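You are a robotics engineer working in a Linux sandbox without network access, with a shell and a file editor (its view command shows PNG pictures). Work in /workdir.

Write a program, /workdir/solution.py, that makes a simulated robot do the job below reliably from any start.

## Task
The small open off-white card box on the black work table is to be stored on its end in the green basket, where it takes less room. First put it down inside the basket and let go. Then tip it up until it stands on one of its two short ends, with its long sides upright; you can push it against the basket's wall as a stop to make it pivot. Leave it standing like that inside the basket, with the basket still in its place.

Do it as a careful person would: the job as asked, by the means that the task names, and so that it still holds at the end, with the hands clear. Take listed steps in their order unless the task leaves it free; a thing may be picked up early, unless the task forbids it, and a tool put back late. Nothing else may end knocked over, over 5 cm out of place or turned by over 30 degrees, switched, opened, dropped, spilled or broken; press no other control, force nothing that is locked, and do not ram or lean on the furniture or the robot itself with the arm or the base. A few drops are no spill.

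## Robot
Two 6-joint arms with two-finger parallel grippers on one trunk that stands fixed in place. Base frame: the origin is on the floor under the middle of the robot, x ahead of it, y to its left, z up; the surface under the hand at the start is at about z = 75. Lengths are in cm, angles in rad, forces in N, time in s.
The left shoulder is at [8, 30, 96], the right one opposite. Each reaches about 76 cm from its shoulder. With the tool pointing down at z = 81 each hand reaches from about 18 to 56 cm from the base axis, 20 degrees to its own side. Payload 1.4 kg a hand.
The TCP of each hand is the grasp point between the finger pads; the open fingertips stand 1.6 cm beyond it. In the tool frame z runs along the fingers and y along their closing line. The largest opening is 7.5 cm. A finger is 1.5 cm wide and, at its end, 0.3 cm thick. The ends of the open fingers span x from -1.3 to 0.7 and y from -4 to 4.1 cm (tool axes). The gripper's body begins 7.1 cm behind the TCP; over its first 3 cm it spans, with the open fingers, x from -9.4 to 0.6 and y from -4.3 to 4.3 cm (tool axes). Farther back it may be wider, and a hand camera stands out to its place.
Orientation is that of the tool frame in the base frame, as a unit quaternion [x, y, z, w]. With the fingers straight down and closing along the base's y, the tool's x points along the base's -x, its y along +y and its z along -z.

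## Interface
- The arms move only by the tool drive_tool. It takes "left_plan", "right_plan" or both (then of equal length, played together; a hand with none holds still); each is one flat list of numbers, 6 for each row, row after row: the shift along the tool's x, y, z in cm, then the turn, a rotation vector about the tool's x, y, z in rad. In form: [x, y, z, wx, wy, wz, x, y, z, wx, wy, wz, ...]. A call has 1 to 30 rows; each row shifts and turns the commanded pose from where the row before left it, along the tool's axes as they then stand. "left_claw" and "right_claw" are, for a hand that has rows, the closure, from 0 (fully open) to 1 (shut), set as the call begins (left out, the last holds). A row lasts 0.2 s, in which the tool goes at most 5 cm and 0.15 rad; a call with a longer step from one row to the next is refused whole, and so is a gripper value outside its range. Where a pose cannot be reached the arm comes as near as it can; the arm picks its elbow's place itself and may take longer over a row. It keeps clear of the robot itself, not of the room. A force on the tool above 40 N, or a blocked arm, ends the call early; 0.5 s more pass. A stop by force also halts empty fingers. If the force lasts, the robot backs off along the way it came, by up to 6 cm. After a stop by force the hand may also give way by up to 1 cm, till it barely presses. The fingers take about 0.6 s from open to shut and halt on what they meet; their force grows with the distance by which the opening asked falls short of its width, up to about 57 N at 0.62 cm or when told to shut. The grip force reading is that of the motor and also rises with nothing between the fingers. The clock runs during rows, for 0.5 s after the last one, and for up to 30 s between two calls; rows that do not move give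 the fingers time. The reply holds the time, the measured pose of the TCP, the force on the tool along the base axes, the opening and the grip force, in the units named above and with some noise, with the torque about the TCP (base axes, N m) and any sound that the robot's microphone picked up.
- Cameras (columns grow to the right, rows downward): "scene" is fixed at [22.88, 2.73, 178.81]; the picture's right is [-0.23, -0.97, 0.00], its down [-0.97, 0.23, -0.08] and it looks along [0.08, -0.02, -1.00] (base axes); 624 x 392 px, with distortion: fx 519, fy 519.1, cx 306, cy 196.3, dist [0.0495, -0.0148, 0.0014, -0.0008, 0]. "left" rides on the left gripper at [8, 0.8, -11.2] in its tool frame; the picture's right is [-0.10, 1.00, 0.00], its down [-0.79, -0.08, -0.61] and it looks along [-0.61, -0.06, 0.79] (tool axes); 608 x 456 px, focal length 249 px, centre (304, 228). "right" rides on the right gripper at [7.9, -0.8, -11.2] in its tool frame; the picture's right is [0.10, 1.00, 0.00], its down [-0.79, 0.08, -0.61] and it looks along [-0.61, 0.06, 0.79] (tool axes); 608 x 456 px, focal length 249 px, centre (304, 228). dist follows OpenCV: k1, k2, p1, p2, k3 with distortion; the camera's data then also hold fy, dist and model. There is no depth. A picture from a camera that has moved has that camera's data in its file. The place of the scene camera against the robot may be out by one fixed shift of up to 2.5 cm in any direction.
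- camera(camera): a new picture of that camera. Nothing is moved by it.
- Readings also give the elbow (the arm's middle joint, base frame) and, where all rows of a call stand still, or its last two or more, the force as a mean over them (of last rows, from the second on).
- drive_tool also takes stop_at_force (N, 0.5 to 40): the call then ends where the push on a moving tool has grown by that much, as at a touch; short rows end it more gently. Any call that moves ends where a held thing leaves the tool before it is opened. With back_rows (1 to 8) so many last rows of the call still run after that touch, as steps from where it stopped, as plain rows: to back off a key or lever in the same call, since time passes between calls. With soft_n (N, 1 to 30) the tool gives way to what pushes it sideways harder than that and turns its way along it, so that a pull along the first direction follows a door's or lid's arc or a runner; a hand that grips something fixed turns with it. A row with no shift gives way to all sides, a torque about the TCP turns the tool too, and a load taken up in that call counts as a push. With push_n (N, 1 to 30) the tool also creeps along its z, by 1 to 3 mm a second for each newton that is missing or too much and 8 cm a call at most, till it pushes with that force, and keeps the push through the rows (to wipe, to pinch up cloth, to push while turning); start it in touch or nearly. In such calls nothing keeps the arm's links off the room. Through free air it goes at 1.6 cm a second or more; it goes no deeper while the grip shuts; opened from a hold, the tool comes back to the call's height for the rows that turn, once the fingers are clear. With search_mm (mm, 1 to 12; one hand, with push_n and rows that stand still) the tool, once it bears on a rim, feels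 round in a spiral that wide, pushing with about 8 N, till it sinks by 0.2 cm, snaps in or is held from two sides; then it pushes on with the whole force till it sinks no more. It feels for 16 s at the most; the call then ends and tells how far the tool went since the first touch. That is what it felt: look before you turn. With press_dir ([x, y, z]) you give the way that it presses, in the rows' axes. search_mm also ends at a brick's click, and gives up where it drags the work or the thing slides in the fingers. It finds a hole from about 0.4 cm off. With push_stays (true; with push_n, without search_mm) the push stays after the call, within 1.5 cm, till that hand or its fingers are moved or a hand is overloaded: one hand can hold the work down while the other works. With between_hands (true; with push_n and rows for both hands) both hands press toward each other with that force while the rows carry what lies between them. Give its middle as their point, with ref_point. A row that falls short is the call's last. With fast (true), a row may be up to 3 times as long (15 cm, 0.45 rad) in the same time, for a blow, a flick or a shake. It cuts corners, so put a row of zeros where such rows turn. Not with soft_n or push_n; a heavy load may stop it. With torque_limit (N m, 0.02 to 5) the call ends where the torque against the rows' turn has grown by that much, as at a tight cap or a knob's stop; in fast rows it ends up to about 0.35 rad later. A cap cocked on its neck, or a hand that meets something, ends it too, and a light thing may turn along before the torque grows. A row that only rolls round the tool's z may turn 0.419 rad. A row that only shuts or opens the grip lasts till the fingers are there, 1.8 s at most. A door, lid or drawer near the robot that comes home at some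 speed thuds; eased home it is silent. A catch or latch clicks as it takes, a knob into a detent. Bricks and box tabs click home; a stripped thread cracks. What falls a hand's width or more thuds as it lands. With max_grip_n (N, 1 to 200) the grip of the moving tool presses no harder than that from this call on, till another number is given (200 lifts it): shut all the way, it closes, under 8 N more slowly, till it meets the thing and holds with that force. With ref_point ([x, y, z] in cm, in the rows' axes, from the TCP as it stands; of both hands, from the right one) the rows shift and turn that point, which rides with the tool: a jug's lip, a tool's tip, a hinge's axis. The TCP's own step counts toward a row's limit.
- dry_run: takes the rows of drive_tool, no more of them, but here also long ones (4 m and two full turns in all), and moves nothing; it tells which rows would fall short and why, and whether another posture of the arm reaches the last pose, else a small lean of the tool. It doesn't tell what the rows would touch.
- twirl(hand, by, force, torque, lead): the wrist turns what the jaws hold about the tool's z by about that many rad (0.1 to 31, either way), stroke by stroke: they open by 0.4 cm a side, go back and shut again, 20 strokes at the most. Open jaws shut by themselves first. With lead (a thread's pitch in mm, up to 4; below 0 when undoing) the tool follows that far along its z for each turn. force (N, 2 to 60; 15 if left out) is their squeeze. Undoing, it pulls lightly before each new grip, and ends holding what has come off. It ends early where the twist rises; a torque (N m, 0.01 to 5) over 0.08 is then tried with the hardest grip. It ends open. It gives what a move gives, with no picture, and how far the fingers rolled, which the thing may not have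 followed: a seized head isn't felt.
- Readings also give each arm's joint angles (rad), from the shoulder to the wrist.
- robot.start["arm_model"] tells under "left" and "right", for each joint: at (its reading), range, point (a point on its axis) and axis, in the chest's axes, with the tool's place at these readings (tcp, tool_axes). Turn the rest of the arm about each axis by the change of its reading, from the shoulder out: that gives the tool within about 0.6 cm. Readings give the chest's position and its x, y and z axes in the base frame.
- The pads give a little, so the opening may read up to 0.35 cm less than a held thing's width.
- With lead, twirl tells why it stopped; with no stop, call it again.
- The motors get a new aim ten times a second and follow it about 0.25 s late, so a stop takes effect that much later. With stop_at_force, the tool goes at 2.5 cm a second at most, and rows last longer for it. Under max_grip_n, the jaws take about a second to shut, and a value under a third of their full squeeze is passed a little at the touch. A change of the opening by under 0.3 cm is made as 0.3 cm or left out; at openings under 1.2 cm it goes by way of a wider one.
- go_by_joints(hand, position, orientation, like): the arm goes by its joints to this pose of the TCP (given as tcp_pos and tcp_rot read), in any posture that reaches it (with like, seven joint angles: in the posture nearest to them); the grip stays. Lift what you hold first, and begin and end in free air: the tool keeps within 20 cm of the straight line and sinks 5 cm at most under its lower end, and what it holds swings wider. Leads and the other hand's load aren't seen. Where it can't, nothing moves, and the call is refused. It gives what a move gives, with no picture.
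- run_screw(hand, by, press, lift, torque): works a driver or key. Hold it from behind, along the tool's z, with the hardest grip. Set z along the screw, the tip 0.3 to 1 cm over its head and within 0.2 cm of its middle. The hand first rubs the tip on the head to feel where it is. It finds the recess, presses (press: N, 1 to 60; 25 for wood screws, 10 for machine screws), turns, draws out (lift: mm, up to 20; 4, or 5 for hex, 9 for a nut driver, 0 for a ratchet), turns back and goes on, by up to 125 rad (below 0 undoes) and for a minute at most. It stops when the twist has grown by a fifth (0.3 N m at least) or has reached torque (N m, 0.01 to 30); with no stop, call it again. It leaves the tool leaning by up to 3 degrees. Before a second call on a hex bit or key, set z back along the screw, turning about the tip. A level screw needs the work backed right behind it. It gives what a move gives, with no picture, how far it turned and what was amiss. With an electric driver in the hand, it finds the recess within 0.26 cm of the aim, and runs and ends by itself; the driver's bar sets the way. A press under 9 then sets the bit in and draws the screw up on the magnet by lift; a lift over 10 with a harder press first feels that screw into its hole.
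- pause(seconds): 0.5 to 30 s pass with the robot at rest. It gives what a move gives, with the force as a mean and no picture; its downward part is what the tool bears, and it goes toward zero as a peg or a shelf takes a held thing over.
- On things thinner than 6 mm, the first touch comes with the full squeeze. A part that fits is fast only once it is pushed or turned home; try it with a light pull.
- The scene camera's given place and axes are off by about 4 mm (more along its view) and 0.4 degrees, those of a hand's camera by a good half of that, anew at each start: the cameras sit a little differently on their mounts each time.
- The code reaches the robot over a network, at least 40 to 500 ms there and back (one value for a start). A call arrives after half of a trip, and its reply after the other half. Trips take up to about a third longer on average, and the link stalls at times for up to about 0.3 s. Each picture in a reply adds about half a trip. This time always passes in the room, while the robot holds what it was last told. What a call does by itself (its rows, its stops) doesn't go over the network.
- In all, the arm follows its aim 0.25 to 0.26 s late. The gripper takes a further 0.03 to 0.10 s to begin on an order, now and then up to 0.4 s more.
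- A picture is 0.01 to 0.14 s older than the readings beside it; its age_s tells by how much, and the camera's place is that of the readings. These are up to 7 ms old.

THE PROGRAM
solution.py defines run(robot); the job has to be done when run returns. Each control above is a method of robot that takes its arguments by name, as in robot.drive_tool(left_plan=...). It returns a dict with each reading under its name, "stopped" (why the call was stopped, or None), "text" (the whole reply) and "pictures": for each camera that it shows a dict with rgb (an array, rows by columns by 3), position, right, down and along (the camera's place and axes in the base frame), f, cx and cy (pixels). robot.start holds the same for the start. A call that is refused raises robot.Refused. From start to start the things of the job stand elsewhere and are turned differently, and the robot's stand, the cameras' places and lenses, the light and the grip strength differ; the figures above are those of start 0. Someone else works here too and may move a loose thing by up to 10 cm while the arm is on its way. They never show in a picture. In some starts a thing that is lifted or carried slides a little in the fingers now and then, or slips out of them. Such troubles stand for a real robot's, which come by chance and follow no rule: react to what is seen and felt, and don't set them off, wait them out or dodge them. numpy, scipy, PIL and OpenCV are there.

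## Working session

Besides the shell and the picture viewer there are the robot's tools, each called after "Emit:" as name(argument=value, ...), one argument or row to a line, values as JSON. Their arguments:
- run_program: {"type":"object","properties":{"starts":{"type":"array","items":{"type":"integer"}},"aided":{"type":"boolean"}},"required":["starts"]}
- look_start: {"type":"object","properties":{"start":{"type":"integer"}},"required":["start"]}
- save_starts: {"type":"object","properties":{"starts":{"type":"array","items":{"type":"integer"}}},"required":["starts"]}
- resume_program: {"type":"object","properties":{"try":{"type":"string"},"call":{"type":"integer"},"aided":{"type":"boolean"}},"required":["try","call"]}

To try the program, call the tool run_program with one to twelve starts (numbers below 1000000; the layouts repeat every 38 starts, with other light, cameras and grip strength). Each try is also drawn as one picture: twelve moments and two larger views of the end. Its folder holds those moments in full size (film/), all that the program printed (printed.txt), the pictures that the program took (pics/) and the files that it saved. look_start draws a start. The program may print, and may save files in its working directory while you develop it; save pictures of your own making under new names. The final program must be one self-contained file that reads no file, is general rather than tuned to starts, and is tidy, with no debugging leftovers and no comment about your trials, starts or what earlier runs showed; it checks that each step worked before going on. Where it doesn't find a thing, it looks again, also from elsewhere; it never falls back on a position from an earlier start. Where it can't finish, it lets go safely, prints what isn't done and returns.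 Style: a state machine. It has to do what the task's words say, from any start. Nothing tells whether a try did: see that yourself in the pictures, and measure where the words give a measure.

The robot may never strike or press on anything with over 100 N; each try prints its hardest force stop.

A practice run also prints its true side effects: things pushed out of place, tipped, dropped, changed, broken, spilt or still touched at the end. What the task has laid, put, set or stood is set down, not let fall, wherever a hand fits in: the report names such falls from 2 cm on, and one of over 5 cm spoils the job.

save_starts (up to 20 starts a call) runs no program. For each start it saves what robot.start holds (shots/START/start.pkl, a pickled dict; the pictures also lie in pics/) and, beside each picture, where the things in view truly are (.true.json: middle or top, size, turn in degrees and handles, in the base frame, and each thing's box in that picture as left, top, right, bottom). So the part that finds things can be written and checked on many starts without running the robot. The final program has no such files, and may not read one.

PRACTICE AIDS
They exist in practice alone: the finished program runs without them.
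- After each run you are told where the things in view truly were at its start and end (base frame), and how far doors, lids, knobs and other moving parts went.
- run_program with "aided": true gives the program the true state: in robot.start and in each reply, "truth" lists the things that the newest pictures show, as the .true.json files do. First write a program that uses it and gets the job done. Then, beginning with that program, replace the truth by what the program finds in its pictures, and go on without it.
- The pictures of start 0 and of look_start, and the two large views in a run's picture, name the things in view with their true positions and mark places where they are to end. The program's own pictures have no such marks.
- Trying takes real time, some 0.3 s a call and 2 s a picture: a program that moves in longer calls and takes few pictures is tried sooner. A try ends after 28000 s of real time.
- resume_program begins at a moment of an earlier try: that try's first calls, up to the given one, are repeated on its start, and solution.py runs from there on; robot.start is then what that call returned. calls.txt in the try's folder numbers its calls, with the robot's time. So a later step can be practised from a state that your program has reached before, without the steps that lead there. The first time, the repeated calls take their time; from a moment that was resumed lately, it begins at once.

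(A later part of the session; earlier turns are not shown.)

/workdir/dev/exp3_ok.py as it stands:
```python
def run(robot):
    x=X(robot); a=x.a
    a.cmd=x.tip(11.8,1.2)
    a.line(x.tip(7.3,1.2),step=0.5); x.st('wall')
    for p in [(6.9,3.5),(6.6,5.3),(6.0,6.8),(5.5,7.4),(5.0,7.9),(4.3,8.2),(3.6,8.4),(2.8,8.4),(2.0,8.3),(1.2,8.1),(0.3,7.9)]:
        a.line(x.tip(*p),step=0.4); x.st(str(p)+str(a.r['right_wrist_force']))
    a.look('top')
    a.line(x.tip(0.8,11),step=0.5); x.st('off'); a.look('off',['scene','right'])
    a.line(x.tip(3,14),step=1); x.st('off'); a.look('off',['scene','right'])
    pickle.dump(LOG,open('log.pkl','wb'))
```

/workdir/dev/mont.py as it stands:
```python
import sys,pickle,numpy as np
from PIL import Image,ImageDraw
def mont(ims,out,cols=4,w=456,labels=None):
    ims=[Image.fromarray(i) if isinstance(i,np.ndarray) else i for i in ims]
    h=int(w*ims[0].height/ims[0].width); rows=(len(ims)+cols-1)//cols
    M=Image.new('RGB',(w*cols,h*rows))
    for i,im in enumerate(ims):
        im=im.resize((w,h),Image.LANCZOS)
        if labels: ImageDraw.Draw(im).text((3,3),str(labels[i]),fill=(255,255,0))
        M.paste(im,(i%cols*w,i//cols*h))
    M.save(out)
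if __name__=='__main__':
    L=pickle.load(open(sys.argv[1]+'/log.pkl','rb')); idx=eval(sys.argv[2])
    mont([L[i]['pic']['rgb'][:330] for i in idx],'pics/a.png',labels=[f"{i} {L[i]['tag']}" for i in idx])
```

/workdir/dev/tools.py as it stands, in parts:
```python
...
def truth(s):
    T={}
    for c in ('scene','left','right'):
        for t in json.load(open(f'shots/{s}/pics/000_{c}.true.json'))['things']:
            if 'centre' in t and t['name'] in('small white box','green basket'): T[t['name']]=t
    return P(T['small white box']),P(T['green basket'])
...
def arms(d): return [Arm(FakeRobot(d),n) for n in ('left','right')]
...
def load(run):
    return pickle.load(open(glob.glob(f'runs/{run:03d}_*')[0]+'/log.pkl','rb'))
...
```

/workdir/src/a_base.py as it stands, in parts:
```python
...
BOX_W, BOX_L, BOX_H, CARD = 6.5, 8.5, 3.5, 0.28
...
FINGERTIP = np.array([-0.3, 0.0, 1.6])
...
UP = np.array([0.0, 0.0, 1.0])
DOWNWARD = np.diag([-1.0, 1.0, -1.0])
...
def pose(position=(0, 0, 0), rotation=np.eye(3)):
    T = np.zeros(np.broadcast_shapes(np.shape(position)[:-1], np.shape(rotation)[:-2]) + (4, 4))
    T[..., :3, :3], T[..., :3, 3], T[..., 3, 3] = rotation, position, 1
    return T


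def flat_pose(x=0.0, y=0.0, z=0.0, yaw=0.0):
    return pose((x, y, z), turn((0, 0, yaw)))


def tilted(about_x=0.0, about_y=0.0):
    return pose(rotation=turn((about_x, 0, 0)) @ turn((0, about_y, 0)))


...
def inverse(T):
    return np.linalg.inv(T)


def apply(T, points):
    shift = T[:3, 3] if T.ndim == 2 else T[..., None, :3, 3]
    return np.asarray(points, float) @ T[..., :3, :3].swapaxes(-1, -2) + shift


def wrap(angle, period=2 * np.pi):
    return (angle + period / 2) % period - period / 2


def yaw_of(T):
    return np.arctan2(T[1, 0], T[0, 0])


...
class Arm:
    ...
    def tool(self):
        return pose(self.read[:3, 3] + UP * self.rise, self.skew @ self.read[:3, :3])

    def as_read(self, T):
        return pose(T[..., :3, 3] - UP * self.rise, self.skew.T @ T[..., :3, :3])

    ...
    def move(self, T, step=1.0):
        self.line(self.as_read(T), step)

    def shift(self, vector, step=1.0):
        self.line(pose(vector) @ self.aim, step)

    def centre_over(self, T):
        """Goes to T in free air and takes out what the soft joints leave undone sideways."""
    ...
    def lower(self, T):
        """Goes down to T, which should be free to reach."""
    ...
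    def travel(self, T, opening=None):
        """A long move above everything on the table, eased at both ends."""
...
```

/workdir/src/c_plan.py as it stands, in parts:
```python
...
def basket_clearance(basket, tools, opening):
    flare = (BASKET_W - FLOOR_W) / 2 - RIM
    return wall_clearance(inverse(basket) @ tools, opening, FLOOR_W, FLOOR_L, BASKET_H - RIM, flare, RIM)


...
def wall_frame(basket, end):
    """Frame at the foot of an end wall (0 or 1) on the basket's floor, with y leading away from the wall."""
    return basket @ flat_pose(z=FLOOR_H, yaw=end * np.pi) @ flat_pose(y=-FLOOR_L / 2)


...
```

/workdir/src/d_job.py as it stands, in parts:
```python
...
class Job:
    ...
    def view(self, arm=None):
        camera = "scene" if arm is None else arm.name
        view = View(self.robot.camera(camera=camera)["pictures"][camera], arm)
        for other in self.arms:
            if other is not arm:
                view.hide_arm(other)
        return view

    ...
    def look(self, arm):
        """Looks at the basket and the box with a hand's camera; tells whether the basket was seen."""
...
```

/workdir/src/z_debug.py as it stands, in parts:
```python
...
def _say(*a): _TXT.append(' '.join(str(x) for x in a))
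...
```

```bash
cd /workdir; cat src/b_vision.py; cat src/z_debug.py; cat dev/ed.py dev/mkexp.py dev/e1.py
```

```text
# ---------------------------------------------------------------- vision

# The outline of a shape is the convex hull of one of its bodies; the mouth is an inner edge.
Shape = namedtuple("Shape", "size bodies mouth colour lean")
Fit = namedtuple("Fit", "shape T error knowledge support seen doubt hollow miss")


def rim_points(bend=0.4):
    corners = rectangle(BASKET_W - 2 * (RIM + bend), BASKET_L - 2 * (RIM + bend), 0)
    return np.array([(x + np.sign(x) * (bend + RIM * np.cos(b)) * np.cos(a),
                      y + np.sign(y) * (bend + RIM * np.cos(b)) * np.sin(a), BASKET_H + RIM * (np.sin(b) - 1))
                     for (x, y, _), a, b in product(corners, np.linspace(0, np.pi / 2, 4), np.linspace(-1.6, 2.4, 16))])


def box_shape(length, height, mouth=None, lean=0.0):
    """Shaded walls merge with the ground and lit ones with the top, so both outlines are tried."""
    corners = apply(tilted(-lean), np.vstack([rectangle(BOX_W, length, height), rectangle(BOX_W, length, 0)]))
    corners -= (0, corners[:4, 1].mean(), corners[:, 2].min())
    return Shape((BOX_W, length, height), (corners, corners[:4]), mouth, "pale", lean)


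BASKET = Shape((BASKET_W, BASKET_L, BASKET_H), (rim_points(),), None, "green", 0.0)
LYING = box_shape(BOX_L, BOX_H, mouth=rectangle(BOX_W - 2 * CARD, BOX_L - 2 * CARD, BOX_H))
STANDING, *LEANING = (box_shape(BOX_H, BOX_L, lean=lean) for lean in np.radians((0, 5, 10, 15)))

# Mixes of red, green and blue that fall from a thing to its background.
EDGE_MIXES = {"green": np.array([(-0.6, 1.2, 0.0)]), "pale": np.array([(0.3, 0.4, 0.0), (1.3, -1.0, 0.0)])}


def sample(image, pixels):
    pixels = pixels.astype(np.float32)
    return cv2.remap(image, pixels[..., 0], pixels[..., 1], cv2.INTER_LINEAR, borderValue=0)


class View:
    """One picture. Its error is the tilt (about x and y) and the rise that the camera's read pose lacks."""

    def __init__(self, picture, arm=None):
        self.focal = np.array([picture["f"], picture.get("fy", picture["f"])])
        self.centre = np.array([picture["cx"], picture["cy"]]) - 0.5
        rgb = np.asarray(picture["rgb"], np.float32) / 255
        self.valid = np.ones(rgb.shape[:2], np.float32)
        if picture.get("dist") is not None:
            K = np.array([[self.focal[0], 0, self.centre[0]], [0, self.focal[1], self.centre[1]], [0, 0, 1]])
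            rgb, self.valid = (cv2.undistort(a, K, np.array(picture["dist"], float)) for a in (rgb, self.valid))
        self.rgb = cv2.GaussianBlur(rgb, (0, 0), 0.6)
        red, green, blue = cv2.split(self.rgb + 0.03)
        greenness = (green - red) / (green + red)
        leafy = np.minimum(greenness, 0.08 + 2 * (green - blue) / (green + blue))
        self.likeness = {"green": 5 * np.clip(leafy, -0.03, 0.17),
                         "pale": np.log(red + green + blue) - 8 * np.clip(greenness - 0.05, 0, 0.13)}
        self.possible = {"green": np.clip(leafy / 0.04 - 0.5, 0, 1), "pale": np.clip(3.5 - greenness / 0.04, 0, 1)}

        self.camera = pose(picture["position"], np.column_stack([picture[k] for k in ("right", "down", "along")]))
        self.hinge = (self.camera if arm is None else arm.read)[:3, 3]
        self.error = np.zeros(3)
        self.knowledge = np.diag(np.array([0.005, 0.005, 1.5] if arm is None else [0.06, 0.06, 0.6]) ** -2.0)
        if arm is not None:
            self.hide_own_hand(arm)

    def correction(self, error):
        R = turn((error[0], error[1], 0))
        return pose(self.hinge - R @ self.hinge + UP * error[2], R)

    def project(self, points, error=None):
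        local = apply(inverse(self.correction(self.error if error is None else error) @ self.camera), points)
        return local[..., :2] / np.maximum(local[..., 2:], 0.5) * self.focal + self.centre

    def hide(self, points, margin=4):
        hull = cv2.convexHull(np.clip(self.project(points), -5000, 5000).astype(np.int32))
        cv2.fillConvexPoly(self.valid, hull, 0)
        cv2.polylines(self.valid, [hull], True, 0, 2 * margin)

    def hide_own_hand(self, arm):
        self.hide(apply(arm.read, list(product((-9.4, 0.9), (-5.0, 5.0), (-6.4, -9.5)))))
        for side in (-1, 1):
            finger = np.array([*product((-1.0, 0.6), (0, 0.3), [FINGERTIP[2]]), *product((-6, 0.7), (0, 2.5), (-5, -7))])
            self.hide(apply(arm.read, (finger + (0, arm.opening / 2, 0)) * (1, side, 1)))

    def hide_arm(self, arm):
        centres, radii = arm.kinematics.balls(arm.read, arm.opening)
        depths = apply(inverse(self.camera), centres)[:, 2]
        for pixel, depth, radius in zip(self.project(centres), depths, radii + 1.0):
            if depth > 1.5 * radius:
                cv2.circle(self.valid, (int(pixel[0]), int(pixel[1])), int(self.focal[0] * radius / depth), 0, -1)

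    def hide_near_walls(self, basket):
        foot = apply(basket, rectangle(FLOOR_W, FLOOR_L, 0))
        rim = apply(basket, rectangle(BASKET_W - 4 * RIM, BASKET_L - 4 * RIM, BASKET_H - RIM / 2))
        for i in range(4):
            if np.cross(foot[i] - foot[i - 1], rim[i] - foot[i]) @ (self.camera[:3, 3] - foot[i]) > 0:
                self.hide([foot[i - 1], foot[i], rim[i], rim[i - 1]], margin=1)

    def search(self, shape, centre, radius, yaws):
        """Rough poses of the shape within a radius of a point, the likeliest first."""
        width, length, height = shape.size
        cell, insets, gaps = (0.5, (0.5, 1.0), (0.5, 1.5)) if shape is BASKET else (0.25, (0.15,), (0.75,))
        ticks = np.arange(-int((radius + length / 2 + 2) / cell), (radius + length / 2 + 2) / cell) * cell
        grid = np.dstack(np.meshgrid(ticks, ticks, [0.0]))
        found = []
        for yaw in yaws:
            frame = flat_pose(*centre, yaw)
            pixels = [self.project(apply(frame, grid + UP * z)) for z in (height, 0)]
            top, foot = (sample(self.likeness[shape.colour], p) for p in pixels)
            top_seen, foot_seen = (sample(self.valid, p) > 0.99 for p in pixels)
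            outside = np.where(foot_seen, np.minimum(top, foot), top)
            inside = top if shape is BASKET else cv2.dilate(top, np.ones((2, 2), np.uint8))
            sides = []
            for (axis, across, along), sign in product(((1, width, length), (0, length, width)), (-1, 1)):
                run = int(along * 0.4 / cell) * 2 + 1
                window = (1, run) if axis == 1 else (run, 1)
                steps = weights = 0
                for inset, gap in zip(insets, gaps):
                    near, far = (-sign * int(round(d / cell)) for d in (across / 2 - inset, across / 2 + gap))
                    weight = np.float32(np.roll(top_seen, near, axis) & np.roll(top_seen, far, axis)) / len(gaps)
                    steps += weight * np.clip(np.roll(inside, near, axis) - np.roll(outside, far, axis), -0.5, 1)
                    weights += weight
                sides.append((cv2.blur(steps, window) + 0.045) / (cv2.blur(weights, window) + 0.3))
            score = np.where(norm(grid) <= radius, np.mean(sides, axis=0) + 0.5 * np.min(sides, axis=0), -1)
            for _ in range(2):
                best = np.unravel_index(np.argmax(score), score.shape)
                found.append((score[best], frame @ pose(grid[best])))
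                score[norm(grid - grid[best]) < 2.5] = -1
        poses = []
        for score, T in sorted(found, key=lambda f: -f[0]):
            if score > 0.25 and not any(agree(T, other, 2.0, 0.3) for other in poses):
                poses.append(T)
        return poses

    def outline(self, body, mouth, T, error):
        """Points on the shape's edges, the picture's normals that lead off it, and which are its silhouette."""
        hull = cv2.convexHull(self.project(apply(T, body), error).astype(np.float32), returnPoints=False)
        loops = [(body[hull.ravel()], 1)] + ([] if mouth is None else [(mouth, -1)])
        points, normals, outer = [np.zeros((0, 3))], [np.zeros((0, 2))], []
        for loop, sense in loops:
            corners = self.project(apply(T, loop), error)
            for i in range(len(loop)):
                run = corners[i] - corners[i - 1]
                count = min(int(norm(run) / 4), 50)
                if count >= 2:
                    normal = unit((run[1], -run[0]))
                    normal *= sense * np.sign(normal @ (corners[i] - corners.mean(axis=0)))
                    points.append(np.linspace(loop[i - 1], loop[i], count + 2)[1:-1])
                    normals.append(np.tile(normal, (count, 1)))
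                    outer += [sense > 0] * count
        return np.vstack(points), np.vstack(normals), np.array(outer, bool)

    def edges(self, shape, pixels, normals, reach):
        """Seeks an edge within reach of each pixel: its offset, its strength and whether it could be seen."""
        blur = max(0.5, reach / 7)
        pitch = blur / 1.5
        offsets = np.arange(-int(reach / pitch) - 5, int(reach / pitch) + 6) * pitch
        lines = pixels[:, None] + offsets[:, None] * normals[:, None]
        mixes = sample(self.rgb, lines) @ EDGE_MIXES[shape.colour].T
        fall = (-4.5 * gaussian_filter1d(mixes, 1.5, axis=1, order=1)).max(axis=2)
        clear = minimum_filter1d(sample(self.valid, lines), 7, axis=1) > 0.99
        fall *= clear * sample(self.possible[shape.colour], lines - (blur + 0.7) * normals[:, None])
        pick = 5 + np.argmax((fall * (1 - 0.5 * (offsets / reach) ** 2))[:, 5:-5], axis=1)
        before, strength, after = (fall[np.arange(len(pick)), pick + i] for i in (-1, 0, 1))
        between = np.clip((before - after) / np.minimum(2 * (before - 2 * strength + after), -1e-6), -1, 1)
        return offsets[pick] + pitch * between, strength, clear[:, len(offsets) // 2]

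    def fit(self, shape, body, T):
        """Moves the shape over its ground, and the camera within its error, until the edges match."""
        error = self.error
        scale = self.focal[0] / norm(T[:3, 3] - self.camera[:3, 3])
        for span in (2.4, 1.8, 1.2, 0.9, 0.6, 0.4, 0.3, 0.2, 0.2)[0 if shape is BASKET else 2:]:
            reach = max(span * scale, 2.5)
            points, normals, outer = self.outline(body, shape.mouth, T, error)
            if len(points) < 12:
                return None
            pixels = self.project(apply(T, points), error)
            offsets, strength, seen = self.edges(shape, pixels, normals, reach)
            trust = seen * np.clip(strength / 0.08, 0, 1) ** 2 * np.where(outer, 1, 0.3 * (span < 0.5))
            if trust.sum() < 8:
                return None
            nudged = [self.project(apply(T @ flat_pose(d[0], d[1], 0, d[2]), points), error + d[3:])
                      for d in np.eye(6) * 1e-4]
            slopes = np.sum((nudged - pixels) * normals, axis=2).T / 1e-4
            step = np.zeros(6)
            for width in (0.8, 0.5, 0.35, 0.35):
                weights = trust / (1 + ((offsets - slopes @ step) / (width * reach)) ** 2) ** 2 / (1 + 0.5 * reach) ** 2
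                system = slopes.T @ (slopes * weights[:, None]) + np.diag([0.2, 0.2, 5, 0, 0, 0])
                system[3:, 3:] += self.knowledge
                pull = np.r_[0, 0, 0, self.knowledge @ (self.error - error)]
                step = np.linalg.solve(system, slopes.T @ (weights * offsets) + pull)
            T, error = T @ flat_pose(step[0], step[1], 0, step[2]), error + step[3:]
        misses = np.where(strength > 0.025, np.minimum(np.abs(offsets - slopes @ step), 1.3), 1.3)
        matched = seen & (misses < 1.3)
        spread = np.linalg.inv(system)
        return Fit(shape, T, error, np.linalg.inv(spread[3:, 3:]),
                   support=(matched & outer).sum() / max((seen & outer).sum(), 15),
                   seen=(seen & outer).sum() / outer.sum(),
                   doubt=np.sqrt(np.diag(np.linalg.inv(system[:3, :3]))[:2].max()),
                   hollow=(matched & ~outer).sum() / max((seen & ~outer).sum(), 10),
                   miss=misses[seen & outer].sum() / max((seen & outer).sum(), 1))

    def best_fit(self, shape, guesses, support=0.6, hollow=0.0):
        """The best of the fits that begin at the guesses, or None if the picture bears none of them out."""
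        fits = [self.fit(shape, body, T) for body in shape.bodies for T in guesses]
        fits = [f for f in fits if f and f.support > support and f.seen > 0.25 and f.doubt < 0.3 and f.hollow >= hollow]
        return max(fits, key=merit, default=None)

    def accept(self, fit):
        self.error, self.knowledge = fit.error, fit.knowledge


def merit(fit):
    return fit.support + 0.3 * fit.seen + 0.4 * fit.hollow - 0.3 * fit.miss


# ======== DEBUG
import pickle as _pk, functools as _ft, traceback as _tb
np.set_printoptions(precision=2, suppress=True, linewidth=200)
_LOG=[]; _TXT=[]; _TR={}; _J=[None]
def _say(*a): _TXT.append(' '.join(str(x) for x in a))
class _Spy:
    def __init__(s,r): s.r=r; s.start=r.start; s.Refused=r.Refused; s.n=0; s.note(r.start)
    def note(s,d):
        for t in d.get('truth',[]):
            if 'centre' in t and t['name'] in('small white box','green basket'): _TR[t['name'][:5]]=t
    def __getattr__(s,k):
        def f(**kw):
            d=getattr(s.r,k)(**kw); s.n+=1; s.note(d); s.last=d
            if k=='camera':
                c=kw['camera']; j=_J[0]
                _LOG.append(dict(n=s.n,state=j.now,cam=c,pic=d['pictures'][c],truth=dict(_TR),box=j.box,basket=j.basket,put_down=j.put_down,arms={a.name:(a.read,a.opening,a.held) for a in j.arms}))
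                _say('  pic',len(_LOG)-1,c,_true())
            return d
        return f
def _true():
    b,k=_TR.get('small'),_TR.get('green')
    return '' if not b or not k else f"TRUE box {b['centre']} {b['yaw']} t{b['tilt']} bk {k['centre']} {k['yaw']} t{k['tilt']}"
def _p(T): return None if T is None else '(%.1f %.1f %.1f y%.0f)'%(*T[:3,3],np.degrees(yaw_of(T)))
def _wrap_state(name):
    f=getattr(Job,name)
    @_ft.wraps(f)
    def g(self):
        self.now=name; _say(f'[{self.robot.n}]',name,'box',_p(self.box),'bk',_p(self.basket)); _SEQ.append(name[:4])
        try: return f(self)
        except Exception as e: _say('  !!',repr(e)); _SEQ.append('!'); raise
    setattr(Job,name,g)
_SEQ=[]
for _n in 'survey scan plan approach pinch carry redirect set_down hold get_behind tip_up return_to_box check try_again let_go straighten finish recover'.split(): _wrap_state(_n)
_bf=View.best_fit
def _best(self,shape,guesses,**kw):
    f=_bf(self,shape,guesses,**kw)
    nm='basket' if shape is BASKET else 'lying' if shape is LYING else 'lean%.0f'%np.degrees(shape.lean)
    _say('    fit',nm,None if f is None else _p(f.T)+' sup %.2f seen %.2f dbt %.2f hol %.2f miss %.2f err %s'%(f.support,f.seen,f.doubt,f.hollow,f.miss,np.r_[np.degrees(f.error[:2]),f.error[2]]))
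    return f
View.best_fit=_best
_dr=Arm.drive
def _drive(self,aims,opening=None):
    try: _dr(self,aims,opening)
    finally: _note(self,aims)
def _note(self,aims):
    if True:
        j=_J[0]; x=''
        if j.now in('tip_up','get_behind','straighten') and self is j.tipping.pusher:
            W=inverse(wall_frame(j.basket,j.tipping.end)); x='tip %s'%((W@self.tool@inverse(j.tipping.finger))[:3,3])
            b,k=_TR.get('small'),_TR.get('green')
            if b and k:
                K=like(flat_pose(*k['centre'][:2],75,np.radians(k['yaw'])),j.basket)
                E=wall_frame(K,j.tipping.end); c=apply(inverse(E),b['centre']); th=np.radians(b['tilt'])
                if j.now=='get_behind': j._E=E
                sh=(inverse(getattr(j,'_E',E))@E)[1,3]; t=(W@self.tool@inverse(j.tipping.finger))[:3,3]; du,dz=t[1]-sh-c[1],t[2]-c[2]
                x='tip %s lag %s box %s t%s y%.0f sh %.1f h %.1f l %.1f'%(t,W[:3,:3]@(self.read[:3,3]-aims[-1][:3,3]),c,b['tilt'],np.degrees(wrap(np.radians(b['yaw']-k['yaw']),np.pi)),sh,1.75-du*np.sin(th)+dz*np.cos(th),du*np.cos(th)+dz*np.sin(th))
            _say('   ',self.name[0],len(aims),x,'hold',apply(W,self.partner.tool[:3,3])[1:]); return
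        _say('   ',self.name[0],len(aims),'at',self.read[:3,3],'lag',self.read[:3,3]-aims[-1][:3,3],'op',self.opening,_TR['green']['centre'] if j.now in('hold','let_go') and 'green' in _TR else '')
Arm.drive=_drive
_sh=Job.see_held_box
def _held(self,arm,view):
    _sh(self,arm,view); D=self.transfer.grip@arm.held
    _say('    held shift',D[:3,3],'rot',np.degrees(rotation_vector(D[:3,:3])))
Job.see_held_box=_held
def run(robot):
    r=_Spy(robot); j=Job(r); _J[0]=j; j.now='init'
    try: j.run()
    except Exception: _tb.print_exc(); _say(_tb.format_exc())
    finally:
        open('trace.txt','w').write('\n'.join(_TXT)+'\n'); _pk.dump(dict(log=_LOG,start={k:v for k,v in robot.start.items() if k!='pictures'}),open('log.pkl','wb'))
        print(' '.join(_SEQ))
A,B,C,D,Z=('src/'+n for n in('a_base.py','b_vision.py','c_plan.py','d_job.py','z_debug.py'))
def sub(f,a,b):
    s=open(f).read(); assert s.count(a)==1,(f,a,s.count(a)); open(f,'w').write(s.replace(a,b))
def span(f,a,b,new):
    s=open(f).read(); i=s.index(a); j=s.index(b,i+1); open(f,'w').write(s[:i]+new+s[j:])
"""mkexp.py run start expfile : solution.py = sources + debug + experiment, with the run's arm model."""
import sys,pickle,glob
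run,s,f=sys.argv[1:4]
L=pickle.load(open(f'runs/{int(run):03d}_start{s}/log.pkl','rb'))
src=''.join(open(x).read() for x in sorted(glob.glob('src/[a-d]_*.py'))+['src/z_debug.py'])
src+='\nMODEL=%r\n'%L['start']['arm_model']+'''
def run(robot):
    r=_Spy(robot); r.start=dict(robot.start,arm_model=MODEL); j=Job(r); _J[0]=j; j.now='init'
    try: experiment(j)
    except Exception: _tb.print_exc(); _say(_tb.format_exc())
    finally:
        open('trace.txt','w').write('\\n'.join(_TXT)+'\\n'); _pk.dump(dict(log=_LOG,start={k:v for k,v in r.start.items() if k!='pictures'}),open('log.pkl','wb'))
'''+open(f).read()
open('solution.py','w').write(src)
def experiment(j):
    L,R=j.arms; R.aim=pose(-np.array([0.27,-0.1,0.68]))@R.read
    j.basket=flat_pose(43.8,-23.2,75,np.radians(-19)); j.box=flat_pose(42.1,-28.8,75.4,np.radians(-22)); j.basket_yaw=np.radians(-20); j.put_down=True
    W=wall_frame(j.basket,0); cur=inverse(W)@R.read
    F,_=fingers(); k=np.argmin([norm(rotation_vector(f[:3,:3].T@cur[:3,:3])) for f in F]); flip=int(k>=len(F)//2); _say('finger',k,flip)
    def finger(lean): return tilted(np.radians(lean))@flat_pose(yaw=flip*np.pi)@pose(rotation=DOWNWARD)@pose(-FINGERTIP)
    j.tipping=Tipping(0,R,L,0,finger(0),None)
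    R.drive(np.array([R.aim]*5),0)
    for lean in (0,20):
        j.tipping=j.tipping._replace(finger=finger(lean)); j.now='x'
        R.move(j.fingertip(0,12,12)); j.look_at_wall(); j.now='get_behind'
        a,m=j.box_at_wall(); _say('LEAN',lean,'z',j.fingertip(0,0,0)[:3,2])
        R.centre_over(j.fingertip(a,m+4.25+3.2,6)); R.lower(j.fingertip(a,m+4.25+3.2,0.7)); j.now='tip_up'
        for z in (0.5,1.1,1.7,2.3,2.9):
            R.move(j.fingertip(a,11.8,z+0.5)); R.move(j.fingertip(a,11.8,z-0.35),0.4)
            R.move(j.fingertip(a,8.0+(0.7 if lean else 0)*(3.5-z)*0.6,z-0.1),0.4)
        R.move(j.fingertip(a,12,3))
```

```bash
cd /workdir; grep -n "^\[" runs/016_start25/trace.txt | head -20; sed -n '/set_down/,/hold/p' runs/016_start25/trace.txt | head -30 | cut -c1-200; ls runs/016_start25/pics | head -30; cat runs/016_start25/printed.txt | head
```

```text
1:[0] survey box None bk None
7:[3] plan box (44.3 13.8 75.0 y7) bk (43.0 -23.3 75.0 y-22)
8:[3] approach box (44.3 13.8 75.0 y7) bk (43.0 -23.3 75.0 y-22)
12:[6] pinch box (44.2 12.7 75.0 y8) bk (43.0 -23.3 75.0 y-22)
24:[14] carry box (44.4 12.6 75.0 y8) bk (43.0 -23.3 75.0 y-22)
30:[17] set_down box (44.4 12.6 75.0 y8) bk (42.9 -23.3 75.0 y-22)
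39:[23] plan box (40.9 -28.8 75.4 y-23) bk (43.1 -23.2 75.0 y-21)
40:[23] hold box (40.9 -28.8 75.4 y-23) bk (43.1 -23.2 75.0 y-21)
50:[31] recover box (40.9 -28.8 75.4 y-23) bk (43.1 -23.2 75.0 y-21)
54:[34] survey box (40.9 -28.8 75.4 y-23) bk (43.1 -23.2 75.0 y-21)
64:[38] scan box (40.9 -28.8 75.4 y-23) bk (44.0 -23.3 75.0 y-20)
73:[40] plan box (42.0 -28.9 75.4 y-21) bk (43.6 -23.2 75.0 y-18)
74:[40] hold box (42.0 -28.9 75.4 y-21) bk (43.6 -23.2 75.0 y-18)
84:[49] get_behind box (42.0 -28.9 75.4 y-21) bk (43.0 -24.9 75.0 y-21)
96:[54] tip_up box (42.1 -28.8 75.4 y-22) bk (43.8 -23.3 75.0 y-20)
114:[71] check box (41.0 -31.8 75.4 y-20) bk (43.8 -23.3 75.0 y-20)
122:[72] try_again box (41.7 -29.8 75.4 y-20) bk (43.6 -22.9 75.0 y-20)
123:[72] get_behind box (41.7 -29.8 75.4 y-20) bk (43.6 -22.9 75.0 y-20)
135:[77] tip_up box (41.7 -29.9 75.4 y-20) bk (43.6 -22.9 75.0 y-20)
152:[93] check box (41.1 -31.6 75.4 y-20) bk (43.6 -22.9 75.0 y-20)
[17] set_down box (44.4 12.6 75.0 y8) bk (42.9 -23.3 75.0 y-22)
    r 3 at [ 38.2  -32.15  85.33] lag [0.18 0.05 0.37] op 0.25 
    r 9 at [ 37.96 -32.14  79.18] lag [0.12 0.11 0.37] op 0.25 
    r 7 at [ 38.4  -32.19  77.77] lag [0.56 0.06 0.96] op 0.25 
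    r 7 at [ 37.98 -32.23  77.26] lag [0.14 0.02 0.45] op 1.48 
    r 12 at [ 37.56 -32.17  87.48] lag [-0.28  0.08 -0.33] op 1.48 
  pic 5 right TRUE box [40.8, -28.9, 77.1] 155.0 t0 bk [42.8, -23.4, 78.0] 158.0 t0
    fit basket (43.1 -23.2 75.0 y-21) sup 0.97 seen 0.73 dbt 0.03 hol 0.00 miss 0.30 err [ 0.56 -3.11  0.33]
    fit lying (40.9 -28.8 75.4 y157) sup 0.98 seen 0.61 dbt 0.04 hol 1.00 miss 0.33 err [ 0.45 -2.46  0.52]
[23] plan box (40.9 -28.8 75.4 y-23) bk (43.1 -23.2 75.0 y-21)
[23] hold box (40.9 -28.8 75.4 y-23) bk (43.1 -23.2 75.0 y-21)
000_left.json
000_left.png
000_right.json
000_right.png
000_scene.json
000_scene.png
004_scene.json
004_scene.png
008_right.json
008_right.png
010_right.json
010_right.png
018_right.json
018_right.png
022_right.json
022_right.png
030_right.json
030_right.png
035_left.json
035_left.png
050_scene.json
050_scene.png
052_right.json
052_right.png
058_left.json
058_left.png
065_right.json
065_right.png
091_right.json
091_right.png
hold: the left hand did not meet the basket's floor
check: the box fell back
check: the box fell back
try_again: the box did not stay up
check: the box fell back
Done: the box stands on its end in the basket.
surv plan appr pinc carr set_ plan hold ! reco surv scan plan hold get_ tip_ chec try_ get_ tip_ chec try_ get_ tip_ chec try_ ! reco surv scan plan hold get_ tip_ chec try_ get_ tip_ chec let_ chec fini
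```

View /workdir/runs/016_start25/pics/030_right.png

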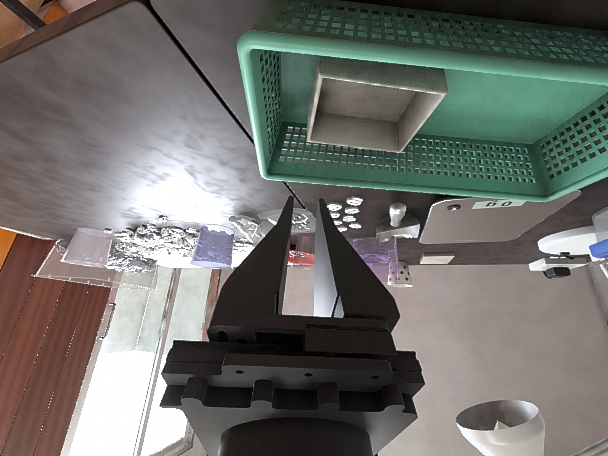

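```bash
cd /workdir; sed -n 20,26p runs/016_start25/calls.txt | cut -c1-160; python3 -c "
import pickle,numpy as np
L=pickle.load(open('runs/016_start25/log.pkl','rb'))
np.set_printoptions(precision=2,suppress=True)
e=L['log'][5]; print(e['n'],e['arms']['right'][0], e['truth'])
print(L['start']['arm_model']['right']['range'])"
```

```text
20 44.7 s drive_tool
21 46.9 s drive_tool
22 50.0 s drive_tool
23 50.1 s camera
24 54.5 s drive_tool
25 61.1 s drive_tool
26 64.0 s drive_tool
23 [[ -0.8    0.37   0.47  37.56]
 [  0.3    0.93  -0.21 -32.17]
 [ -0.51  -0.03  -0.86  87.48]
 [  0.     0.     0.     1.  ]] {'small': {'name': 'small white box', 'centre': [40.8, -28.9, 77.1], 'size': [6.5, 8.5, 3.5], 'yaw': 155.0, 'tilt': 0, 'foot_top_z': [75.4, 78.9]}, 'green': {'name': 'green basket', 'centre': [42.8, -23.4, 78.0], 'size': [12.5, 28.0, 6.0], 'yaw': 158.0, 'tilt': 0, 'foot_top_z': [75.0, 81.0]}}
[[-2.58309, 3.01942], [-1.53589, 2.05949], [0.0, 0.0], [0.03491, 3.05433], [-1.53589, 1.53589], [0.03491, 3.10669], [-2.05949, 2.05949]]
```

```bash
cd /workdir; cat > dev/e2.py <<'E'
def experiment(j):
    L,R=j.arms; R.aim=pose(-np.array([-0.28,0.08,-0.33]))@R.read
    j.basket=flat_pose(43.1,-23.2,75,np.radians(-21)); j.box=flat_pose(40.9,-28.8,75.4,np.radians(-23)); j.put_down=False
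    edge=lambda: j.box@flat_pose(yaw=np.pi)@flat_pose(y=-BOX_L/2)
    F=flat_pose(yaw=-np.pi/2)@pose(rotation=DOWNWARD)@pose(-FINGERTIP)
    tip=lambda u,z: edge()@pose((0,u,z))@F
    R.travel(tip(0.14,11),0); j.look(R)
    R.move(tip(0.14,7)); j.look(R)
    E=inverse(edge())
    def say():
        b,k=_TR['small'],_TR['green']
        _say('   tip',(E@R.tool@inverse(F))[:3,3],'aim',(E@R.aim@inverse(R.as_read(R.tool))@R.tool@inverse(F))[:3,3],'box',apply(E,b['centre']),b['tilt'],b['yaw'],'bk',k['centre'],k['yaw'],'F',j.robot.last['right_wrist_force'])
    R.centre_over(tip(0.14,5)); say()
    R.lower(tip(0.14,3.8)); say()
    for d in [(0,-0.5),(0,-0.5),(-0.4,-0.3),(-0.4,-0.2),(-0.4,-0.2),(-0.3,-0.4),(-0.1,-0.5),(0,-0.5),(0,-0.5),(0,-0.4)]:
        R.shift(edge()[:3,:3]@(0,*d),0.3); say()
    j.view(R)
    R.shift(edge()[:3,:3]@(0,-1,1),0.3); say()
    R.shift(edge()[:3,:3]@(0,-2,0.5),0.3); say()
    R.shift(UP*10); say(); j.view(R)
E
python3 dev/mkexp.py 16 25 dev/e2.py
```

```text
(no output)
```

Emit:
resume_program(
  try="016_start25",
  call=23,
  aided=true,
)

```text
start 25: the program ran to its end; ended at 79 s after 23 calls; force stops 0; side effects: none; picture: runs/018_start25/film.png
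truly, at the start (base frame, cm): small white box middle [43.9, 13.1, 76.7], turned -173.0 degrees; green basket top [42.6, -23.4, 75.4], turned 158.0 degrees; green basket middle [42.6, -23.4, 78.0], turned 158.0 degrees; bench scale tare button middle [63.4, -18.5, 76.9], slid to -0.0 (shut 0.0, open 0.2); finished cord lock middle [61.4, -32.6, 75.4], turned -134.0 degrees; finished cord lock middle [62.8, -35.8, 75.4], turned -51.0 degrees; finished cord lock middle [64.6, -33.4, 75.4], turned 119.0 degrees; finished cord lock middle [65.8, -36.9, 75.4], turned 81.0 degrees
truly, at the end (base frame, cm): small white box middle [42.7, -24.9, 79.6], turned 156.0 degrees; green basket top [42.3, -24.6, 75.4], turned 158.0 degrees; green basket middle [42.3, -24.6, 78.0], turned 158.0 degrees; bench scale tare button middle [63.4, -18.5, 76.9], slid to -0.0 (shut 0.0, open 0.2); cord lock button middle [60.9, -32.1, 75.4], slid to -0.0 (shut 0.0, open 0.4); finished cord lock middle [61.4, -32.6, 75.4], turned -134.0 degrees; cord lock button middle [62.3, -36.3, 75.4], slid to -0.0 (shut 0.0, open 0.4); finished cord lock middle [62.8, -35.8, 75.4], turned -51.0 degrees; finished cord lock middle [64.6, -33.4, 75.4], turned 119.0 degrees; cord lock button middle [65.2, -33.1, 75.4], slid to -0.0 (shut 0.0, open 0.4); parts scoop middle [69.8, -26.2, 77.1], turned 180.0 degrees; finished cord lock middle [65.8, -36.9, 75.4], turned 81.0 degrees; finished cord lock middle [68.5, -34.4, 75.4], turned -86.0 degrees; bench scale middle [72.0, -13.0, 75.9], turned -90.0 degrees; finished cord lock middle [69.6, -37.1, 75.4], turned 70.0 degrees; finished cord lock middle [72.1, -33.6, 75.4], turned 19.0 degrees
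truly, parts that move: bench scale tare button slides from 0 (shut) to 2 (open) mm: -0 at the start, -0 to -0 on the way, -0 at the end; cord lock button slides from 0 (shut) to 4 (open) mm: -0 at the start, -0 to -0 on the way, -0 at the end
```

```bash
cd /workdir; grep -v "^    r " runs/018_start25/trace.txt | cut -c1-200; ls runs/018_start25/pics
```

```text
  pic 0 right TRUE box [40.8, -28.9, 77.1] 155.0 t0 bk [42.8, -23.4, 78.0] 158.0 t0
    fit basket None
    fit lying (40.7 -28.8 75.4 y-23) sup 1.00 seen 1.00 dbt 0.02 hol 0.74 miss 0.18 err [-0.12 -1.04  0.26]
  pic 1 right TRUE box [40.8, -28.9, 77.1] 155.0 t0 bk [42.8, -23.4, 78.0] 158.0 t0
    fit basket None
    fit lying (40.7 -28.9 75.4 y-24) sup 1.00 seen 1.00 dbt 0.02 hol 0.70 miss 0.14 err [-0.08 -0.98  0.28]
   tip [0.06 0.18 5.37] aim [0.21 0.41 5.  ] box [-0.03  4.19  1.7 ] 0 155.0 bk [42.8, -23.4, 78.0] 158.0 F [2.3, 0.7, 0.2]
   tip [-0.06  0.12  3.77] aim [0.23 0.44 3.13] box [-0.03  4.19  1.7 ] 0 155.0 bk [42.8, -23.4, 78.0] 158.0 F [2.6, 1.0, 1.0]
   tip [-0.03  0.11  3.6 ] aim [0.23 0.44 2.63] box [-0.03  4.19  1.7 ] 0 155.0 bk [42.8, -23.4, 78.0] 158.0 F [-1.9, 0.1, 3.4]
   tip [-0.05  0.13  3.55] aim [0.23 0.44 2.13] box [-0.03  4.19  1.7 ] 0 155.0 bk [42.8, -23.4, 78.0] 158.0 F [0.6, 1.4, 6.8]
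   tip [0.   0.01 3.52] aim [0.23 0.04 1.83] box [-0.03  4.19  1.7 ] 0 155.0 bk [42.8, -23.4, 78.0] 158.0 F [-4.3, -1.1, 7.4]
   tip [ 0.02 -0.08  3.53] aim [ 0.23 -0.36  1.63] box [-0.03  4.19  1.8 ] 1 155.0 bk [42.8, -23.4, 78.0] 158.0 F [-4.8, -1.7, 8.6]
   tip [-0.15 -0.99  3.43] aim [ 0.23 -0.76  1.43] box [-0.11  3.39  3.  ] 19 155.0 bk [42.8, -23.4, 78.0] 158.0 F [-4.3, 0.4, 8.3]
   tip [-0.01 -1.22  1.57] aim [ 0.23 -1.06  1.03] box [-0.22  1.38  4.6 ] 71 156.0 bk [42.3, -24.6, 78.0] 158.0 F [-0.8, -0.1, 2.2]
   tip [-0.02 -1.34  1.16] aim [ 0.23 -1.16  0.53] box [-0.25  0.71  4.5 ] 79 156.0 bk [42.3, -24.6, 78.0] 158.0 F [-0.7, -0.4, 2.5]
   tip [-0.09 -1.3   1.09] aim [ 0.23 -1.16  0.03] box [-0.21  0.62  4.5 ] 79 156.0 bk [42.3, -24.6, 78.0] 158.0 F [-1.9, 0.9, 3.6]
   tip [-0.08 -1.31  1.06] aim [ 0.23 -1.16 -0.47] box [-0.25  0.71  4.5 ] 79 156.0 bk [42.3, -24.6, 78.0] 158.0 F [-0.5, -1.2, 6.8]
   tip [-0.12 -1.29  0.99] aim [ 0.23 -1.16 -0.87] box [-0.21  0.62  4.5 ] 79 156.0 bk [42.3, -24.6, 78.0] 158.0 F [-2.4, -0.7, 8.4]
  pic 2 right TRUE box [42.4, -25.7, 79.9] 156.0 t79 bk [42.3, -24.6, 78.0] 158.0 t0
   tip [ 0.02 -1.76  0.95] aim [ 0.23 -2.16  0.13] box [-0.22  0.39  4.5 ] 82 157.0 bk [42.3, -24.6, 78.0] 158.0 F [-5.4, -2.0, 2.3]
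   tip [-0.1  -4.01  1.06] aim [ 0.23 -4.16  0.63] box [-0.16 -0.24  4.2 ] 90 156.0 bk [42.3, -24.6, 78.0] 158.0 F [-4.4, -1.8, 0.3]
   tip [ 0.28 -3.82  9.97] aim [ 0.24 -4.15 10.63] box [-0.16 -0.24  4.2 ] 90 156.0 bk [42.3, -24.6, 78.0] 158.0 F [1.0, -0.8, -1.6]
  pic 3 right TRUE box [42.7, -24.9, 79.6] 156.0 t90 bk [42.3, -24.6, 78.0] 158.0 t0
031_right.json
031_right.png
033_right.json
033_right.png
036_right.json
036_right.png
053_right.json
053_right.png
058_right.json
058_right.png
```

```bash
cd /workdir; python3 -c "
import cv2,numpy as np
I=[cv2.imread(f'runs/018_start25/pics/{n}_right.png') for n in ('031','033','053','058')]
cv2.imwrite('pics/a.png',np.vstack([np.hstack(I[:2]),np.hstack(I[2:])]))"; cat dev/t_p.py; cat dev/tools.py | head -40
```

```text
from tools import *
def tilt(T): return np.degrees(np.arccos(np.clip(-T[2,2],-1,1)))
for s in eval(sys.argv[1]):
    d=pickle.load(open(f'shots/{s}/start.pkl','rb')); B,S=truth(s); A=arms(d); t=time.time()
    spots=[(x,y) for x in range(28,45,4) for y in range(-12,25,4) if max(abs(apply(inverse(S),(x,y,75))[:2])-(6.6,14.4))>7]
    tr=plan_pick(A,S,B,spots); out=f'{s} '
    if tr and not tr.in_basket:
        out+=f'RELAY {tr.arm.name} {tr.cost:.1f} tilt {tilt(tr.grip):.0f} to {tr.goal[:2,3]} '; tr=plan_pick(A,S,tr.goal,spots)
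    if not tr: print(out,'NONE',B[:2,3],S[:2,3]); continue
    y=apply(inverse(S),tr.goal[:3,3])[1]; end=int(y>0); gap=12.5-abs(y)-4.25
    tp=plan_tipping(A,S,end,gap+0.4)
    print(out,tr.arm.name,'%.1f tilt %.0f'%(tr.cost,tilt(tr.grip)),'long' if abs(tr.grip[0,3])>2.9 and abs(tr.grip[1,3])<2.5 else 'short','gap %.1f'%gap,'| push',tp.pusher.name,'%.1f tilt %.0f hold tilt %.0f'%(tp.cost,tilt(tp.finger),tilt(tp.hold)),apply(tp.hold,FINGERTIP)[:2],'%.1fs'%(time.time()-t))
import sys,pickle,json,time,glob,os
sys.path.insert(0,'dev')
from mont import mont
for _f in sorted(glob.glob('src/[a-d]_*.py')): exec(compile(open(_f).read(),_f,'exec'))
def truth(s):
    T={}
    for c in ('scene','left','right'):
        for t in json.load(open(f'shots/{s}/pics/000_{c}.true.json'))['things']:
            if 'centre' in t and t['name'] in('small white box','green basket'): T[t['name']]=t
    return P(T['small white box']),P(T['green basket'])
def P(t): return flat_pose(*t['centre'][:2],t['foot_top_z'][0],np.radians(t['yaw']))
def diff(A,B): return np.r_[A[:2,3]-B[:2,3],np.degrees(wrap(yaw_of(A)-yaw_of(B),np.pi))]
class FakeRobot:
    def __init__(s,start): s.start=start
def arms(d): return [Arm(FakeRobot(d),n) for n in ('left','right')]
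def draw(v,fits,z=2):
    im=cv2.resize(np.clip(255*v.rgb*(0.6+0.4*v.valid[...,None]),0,255).astype(np.uint8),None,fx=z,fy=z,interpolation=cv2.INTER_CUBIC)
    for f in fits:
        if f is None: continue
        pts=np.vstack([v.outline(b,f.shape.mouth,f.T,f.error)[0] for b in f.shape.bodies])
        for p in v.project(apply(f.T,pts),f.error): cv2.circle(im,tuple(int(x) for x in np.round((p+.5)*z-.5)),1,(255,0,0) if f.shape is BASKET else (0,80,255),-1)
    return im
def fs(f): return 'None' if f is None else 'sup %.2f seen %.2f dbt %.2f hol %.2f miss %.2f err %s'%(f.support,f.seen,f.doubt,f.hollow,f.miss,np.r_[np.degrees(f.error[:2]),f.error[2]])
np.set_printoptions(precision=2,suppress=True,linewidth=200)
class FakeArm(Arm):
    def __init__(s,start,name,state):
        Arm.__init__(s,FakeRobot(start),name); s.read,s.opening,s.held=state
def load(run):
    return pickle.load(open(glob.glob(f'runs/{run:03d}_*')[0]+'/log.pkl','rb'))
def logview(L,i):
    e=L['log'][i]; A={n:FakeArm(L['start'],n,st) for n,st in e['arms'].items()}
    v=View(e['pic'],A.get(e['cam']))
    for n,a in A.items():
        if n!=e['cam']: v.hide_arm(a)
    return e,v,A
def crop(im,c,w,h):
    x0,y0=int(c[0]-w/2),int(c[1]-h/2)
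    return cv2.copyMakeBorder(im,1000,1000,1000,1000,0)[y0+1000:y0+1000+h,x0+1000:x0+1000+w]
```

View /workdir/pics/a.png

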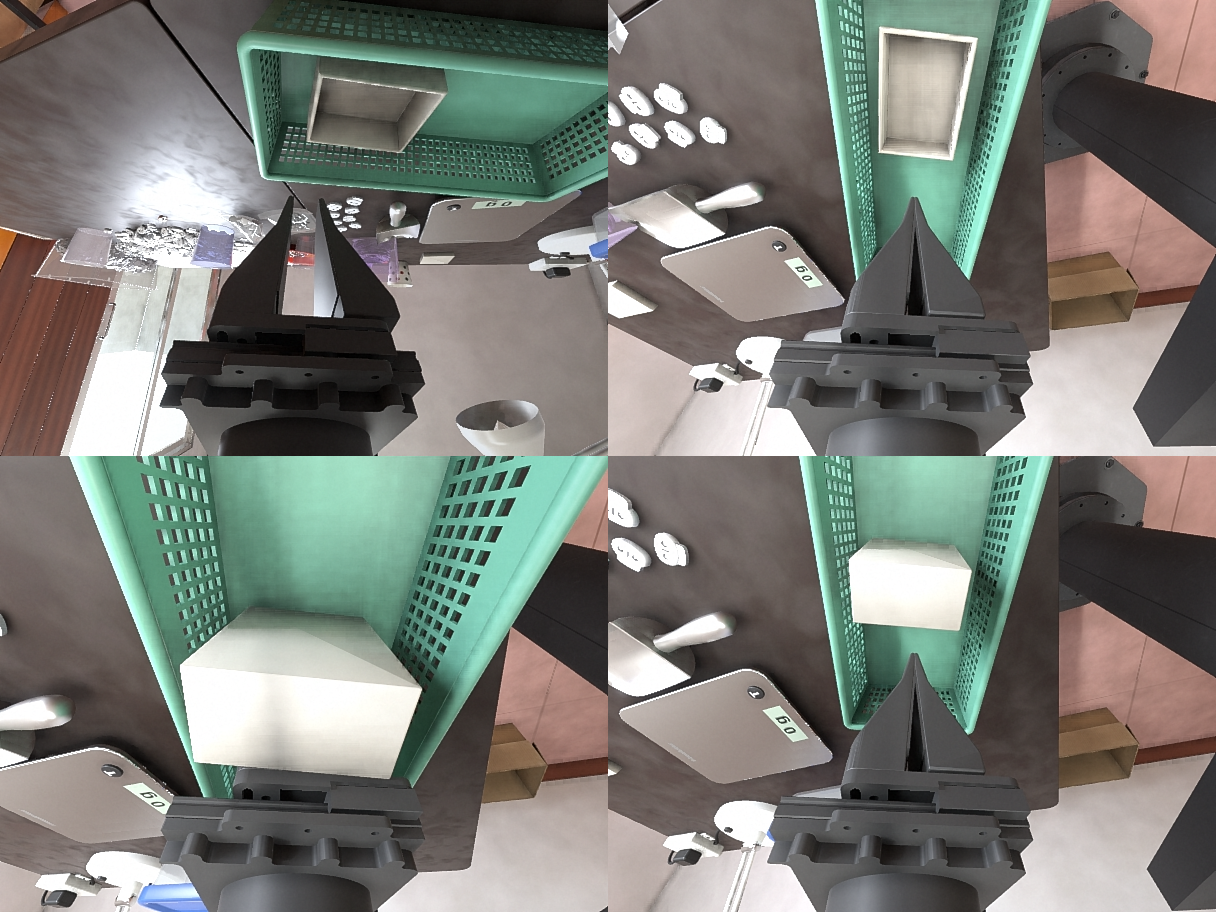

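```bash
cd /workdir; cp -r src dev/src_wallpush; cat > dev/t_e.py <<'E'
from tools import *
def F(pitch,lean,yaw): 
    return tilted(-pitch,lean)@flat_pose(yaw=yaw-np.pi/2)@pose(rotation=DOWNWARD)@pose(-FINGERTIP)
opts=list(product((-10,-5,0,5,10),(-35,-25,-10,10,25,35),(-20,0,20)))
Fs=np.array([F(*np.radians(o)) for o in opts])
for s in range(38):
    d=pickle.load(open(f'shots/{s}/start.pkl','rb')); B,S=truth(s); A=arms(d); res={}
    for arm in A:
      for end in (0,1):
        for pos in np.arange(-3,7.6,1.5):
            E=wall_frame(S,end)@flat_pose(y=12.5+pos-4.25)
            T=(E@pose([(0,0,10),(0,0,3.5),(0,-2.8,0.5),(0,-5,1.2),(0,-4,11)]))[:,None]@Fs
            room=arm.kinematics.room(T).min(0); cl=basket_clearance(S,T,1.5).min(0)
            for o,r,c in zip(opts,room,cl):
                if c>0.3 and r>res.get(o[0],(-9,))[0]: res[o[0]]=(r,arm.name[0],end,pos,o[1:],round(c,1))
    print(s,'(%.0f %.0f y%.0f)'%(*S[:2,3],np.degrees(wrap(yaw_of(S),np.pi))),' '.join('%5.2f'%res[p][0] for p in (-10,-5,0,5,10)),*res[0][1:])
E
python3 dev/t_e.py
```

```text
0 (39 -26 y-12)  0.73  0.75  0.77  0.81  0.84 r 0 1.5 (25, -20) 0.3
1 (43 -11 y-80)  0.34  0.29  0.47  0.61  0.75 r 1 7.5 (-25, 20) 0.3
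2 (39 -11 y-21)  0.42  0.47  0.78  0.89  0.95 r 1 7.5 (25, -20) 0.3
3 (47 -22 y18)  0.69  0.68  1.03  1.03  1.02 r 0 3.0 (-25, 20) 0.3
4 (39 -18 y29)  0.79  0.78  0.78  0.78  0.82 r 1 4.5 (10, -20) 2.1
5 (36 -19 y45)  0.65  0.71  0.76  0.80  0.84 r 1 1.5 (-25, 20) 0.3
6 (34 -12 y10)  0.65  0.71  0.80  0.80  0.84 r 0 1.5 (25, -20) 0.3
7 (38 -7 y-14)  0.33  0.45  0.77  0.88  0.96 r 0 7.5 (25, -20) 0.3
8 (39 -12 y-13)  0.44  0.54  0.88  0.92  0.97 r 0 7.5 (25, -20) 0.3
9 (42 -16 y51)  0.52  0.59  0.95  0.98  1.01 r 1 6.0 (-25, 20) 0.3
10 (44 -10 y-21)  0.20  0.34  0.71  0.83  0.94 r 1 7.5 (25, -20) 0.3
11 (32 -10 y23)  0.78  0.79  0.78  0.81  0.84 r 0 7.5 (10, 0) 1.9
12 (37 2 y85)  0.27  0.38  0.80  0.90  0.99 r 0 7.5 (-25, 20) 0.3
13 (40 -19 y-3)  0.67  0.69  0.86  0.81  0.83 r 0 1.5 (25, -20) 0.3
14 (38 -0 y86)  0.26  0.38  0.78  0.88  0.98 r 0 7.5 (-25, 20) 0.3
15 (41 -13 y19)  0.75  0.74  0.90  0.87  0.87 r 1 1.5 (25, -20) 0.3
16 (44 -13 y8)  0.72  0.71  1.00  1.02  1.05 r 1 6.0 (25, -20) 0.3
17 (28 -18 y-4)  0.65  0.69  0.72  0.74  0.67 r 1 1.5 (10, 0) 1.1
18 (36 -12 y40)  0.79  0.78  0.77  0.78  0.81 r 0 1.5 (-25, 20) 0.3
19 (39 -9 y16)  0.74  0.75  0.98  0.95  0.94 r 1 1.5 (25, -20) 0.3
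20 (39 -19 y1)  0.73  0.75  0.81  0.80  0.83 r 0 1.5 (25, -20) 0.3
21 (44 -12 y0)  0.55  0.56  0.96  1.00  1.04 r 0 7.5 (25, -20) 0.3
22 (49 -14 y1)  0.65  0.66  0.94  0.99  1.05 r 0 7.5 (25, -20) 0.3
23 (40 -20 y19)  0.77  0.77  0.77  0.77  0.79 r 1 7.5 (10, -20) 2.1
24 (35 -21 y-4)  0.69  0.73  0.77  0.80  0.83 r 1 6.0 (10, 0) 1.9
25 (43 -23 y-22)  0.53  0.60  0.92  0.95  0.96 r 0 4.5 (25, -20) 0.3
26 (39 -13 y6)  0.65  0.67  0.95  0.90  0.88 r 1 1.5 (25, -20) 0.3
27 (41 -21 y15)  0.75  0.75  0.76  0.76  0.78 r 1 7.5 (-10, 20) 2.1
28 (31 -7 y19)  0.63  0.69  0.84  0.80  0.84 r 0 1.5 (25, -20) 0.3
29 (40 -12 y-83)  0.38  0.38  0.58  0.71  0.83 r 0 7.5 (-25, 20) 0.3
30 (32 -22 y6)  0.71  0.73  0.72  0.71  0.68 r 0 1.5 (10, -20) 1.2
31 (38 -15 y53)  0.60  0.66  0.91  0.85  0.84 r 1 1.5 (-25, 20) 0.3
32 (39 10 y76)  0.49  0.45  0.53  0.66  0.78 l 0 7.5 (25, -20) 0.3
33 (37 -11 y17)  0.77  0.78  0.87  0.83  0.82 r 1 1.5 (25, -20) 0.3
34 (42 -9 y20)  0.71  0.70  1.02  1.04  1.04 r 0 4.5 (25, -20) 0.3
35 (32 -4 y9)  0.50  0.58  0.91  0.95  0.99 r 0 6.0 (25, -20) 0.3
36 (44 -12 y17)  0.72  0.70  1.02  1.02  1.02 r 0 3.0 (25, -20) 0.3
37 (37 -17 y-3)  0.63  0.69  0.83  0.80  0.84 r 0 1.5 (25, -20) 0.3
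```

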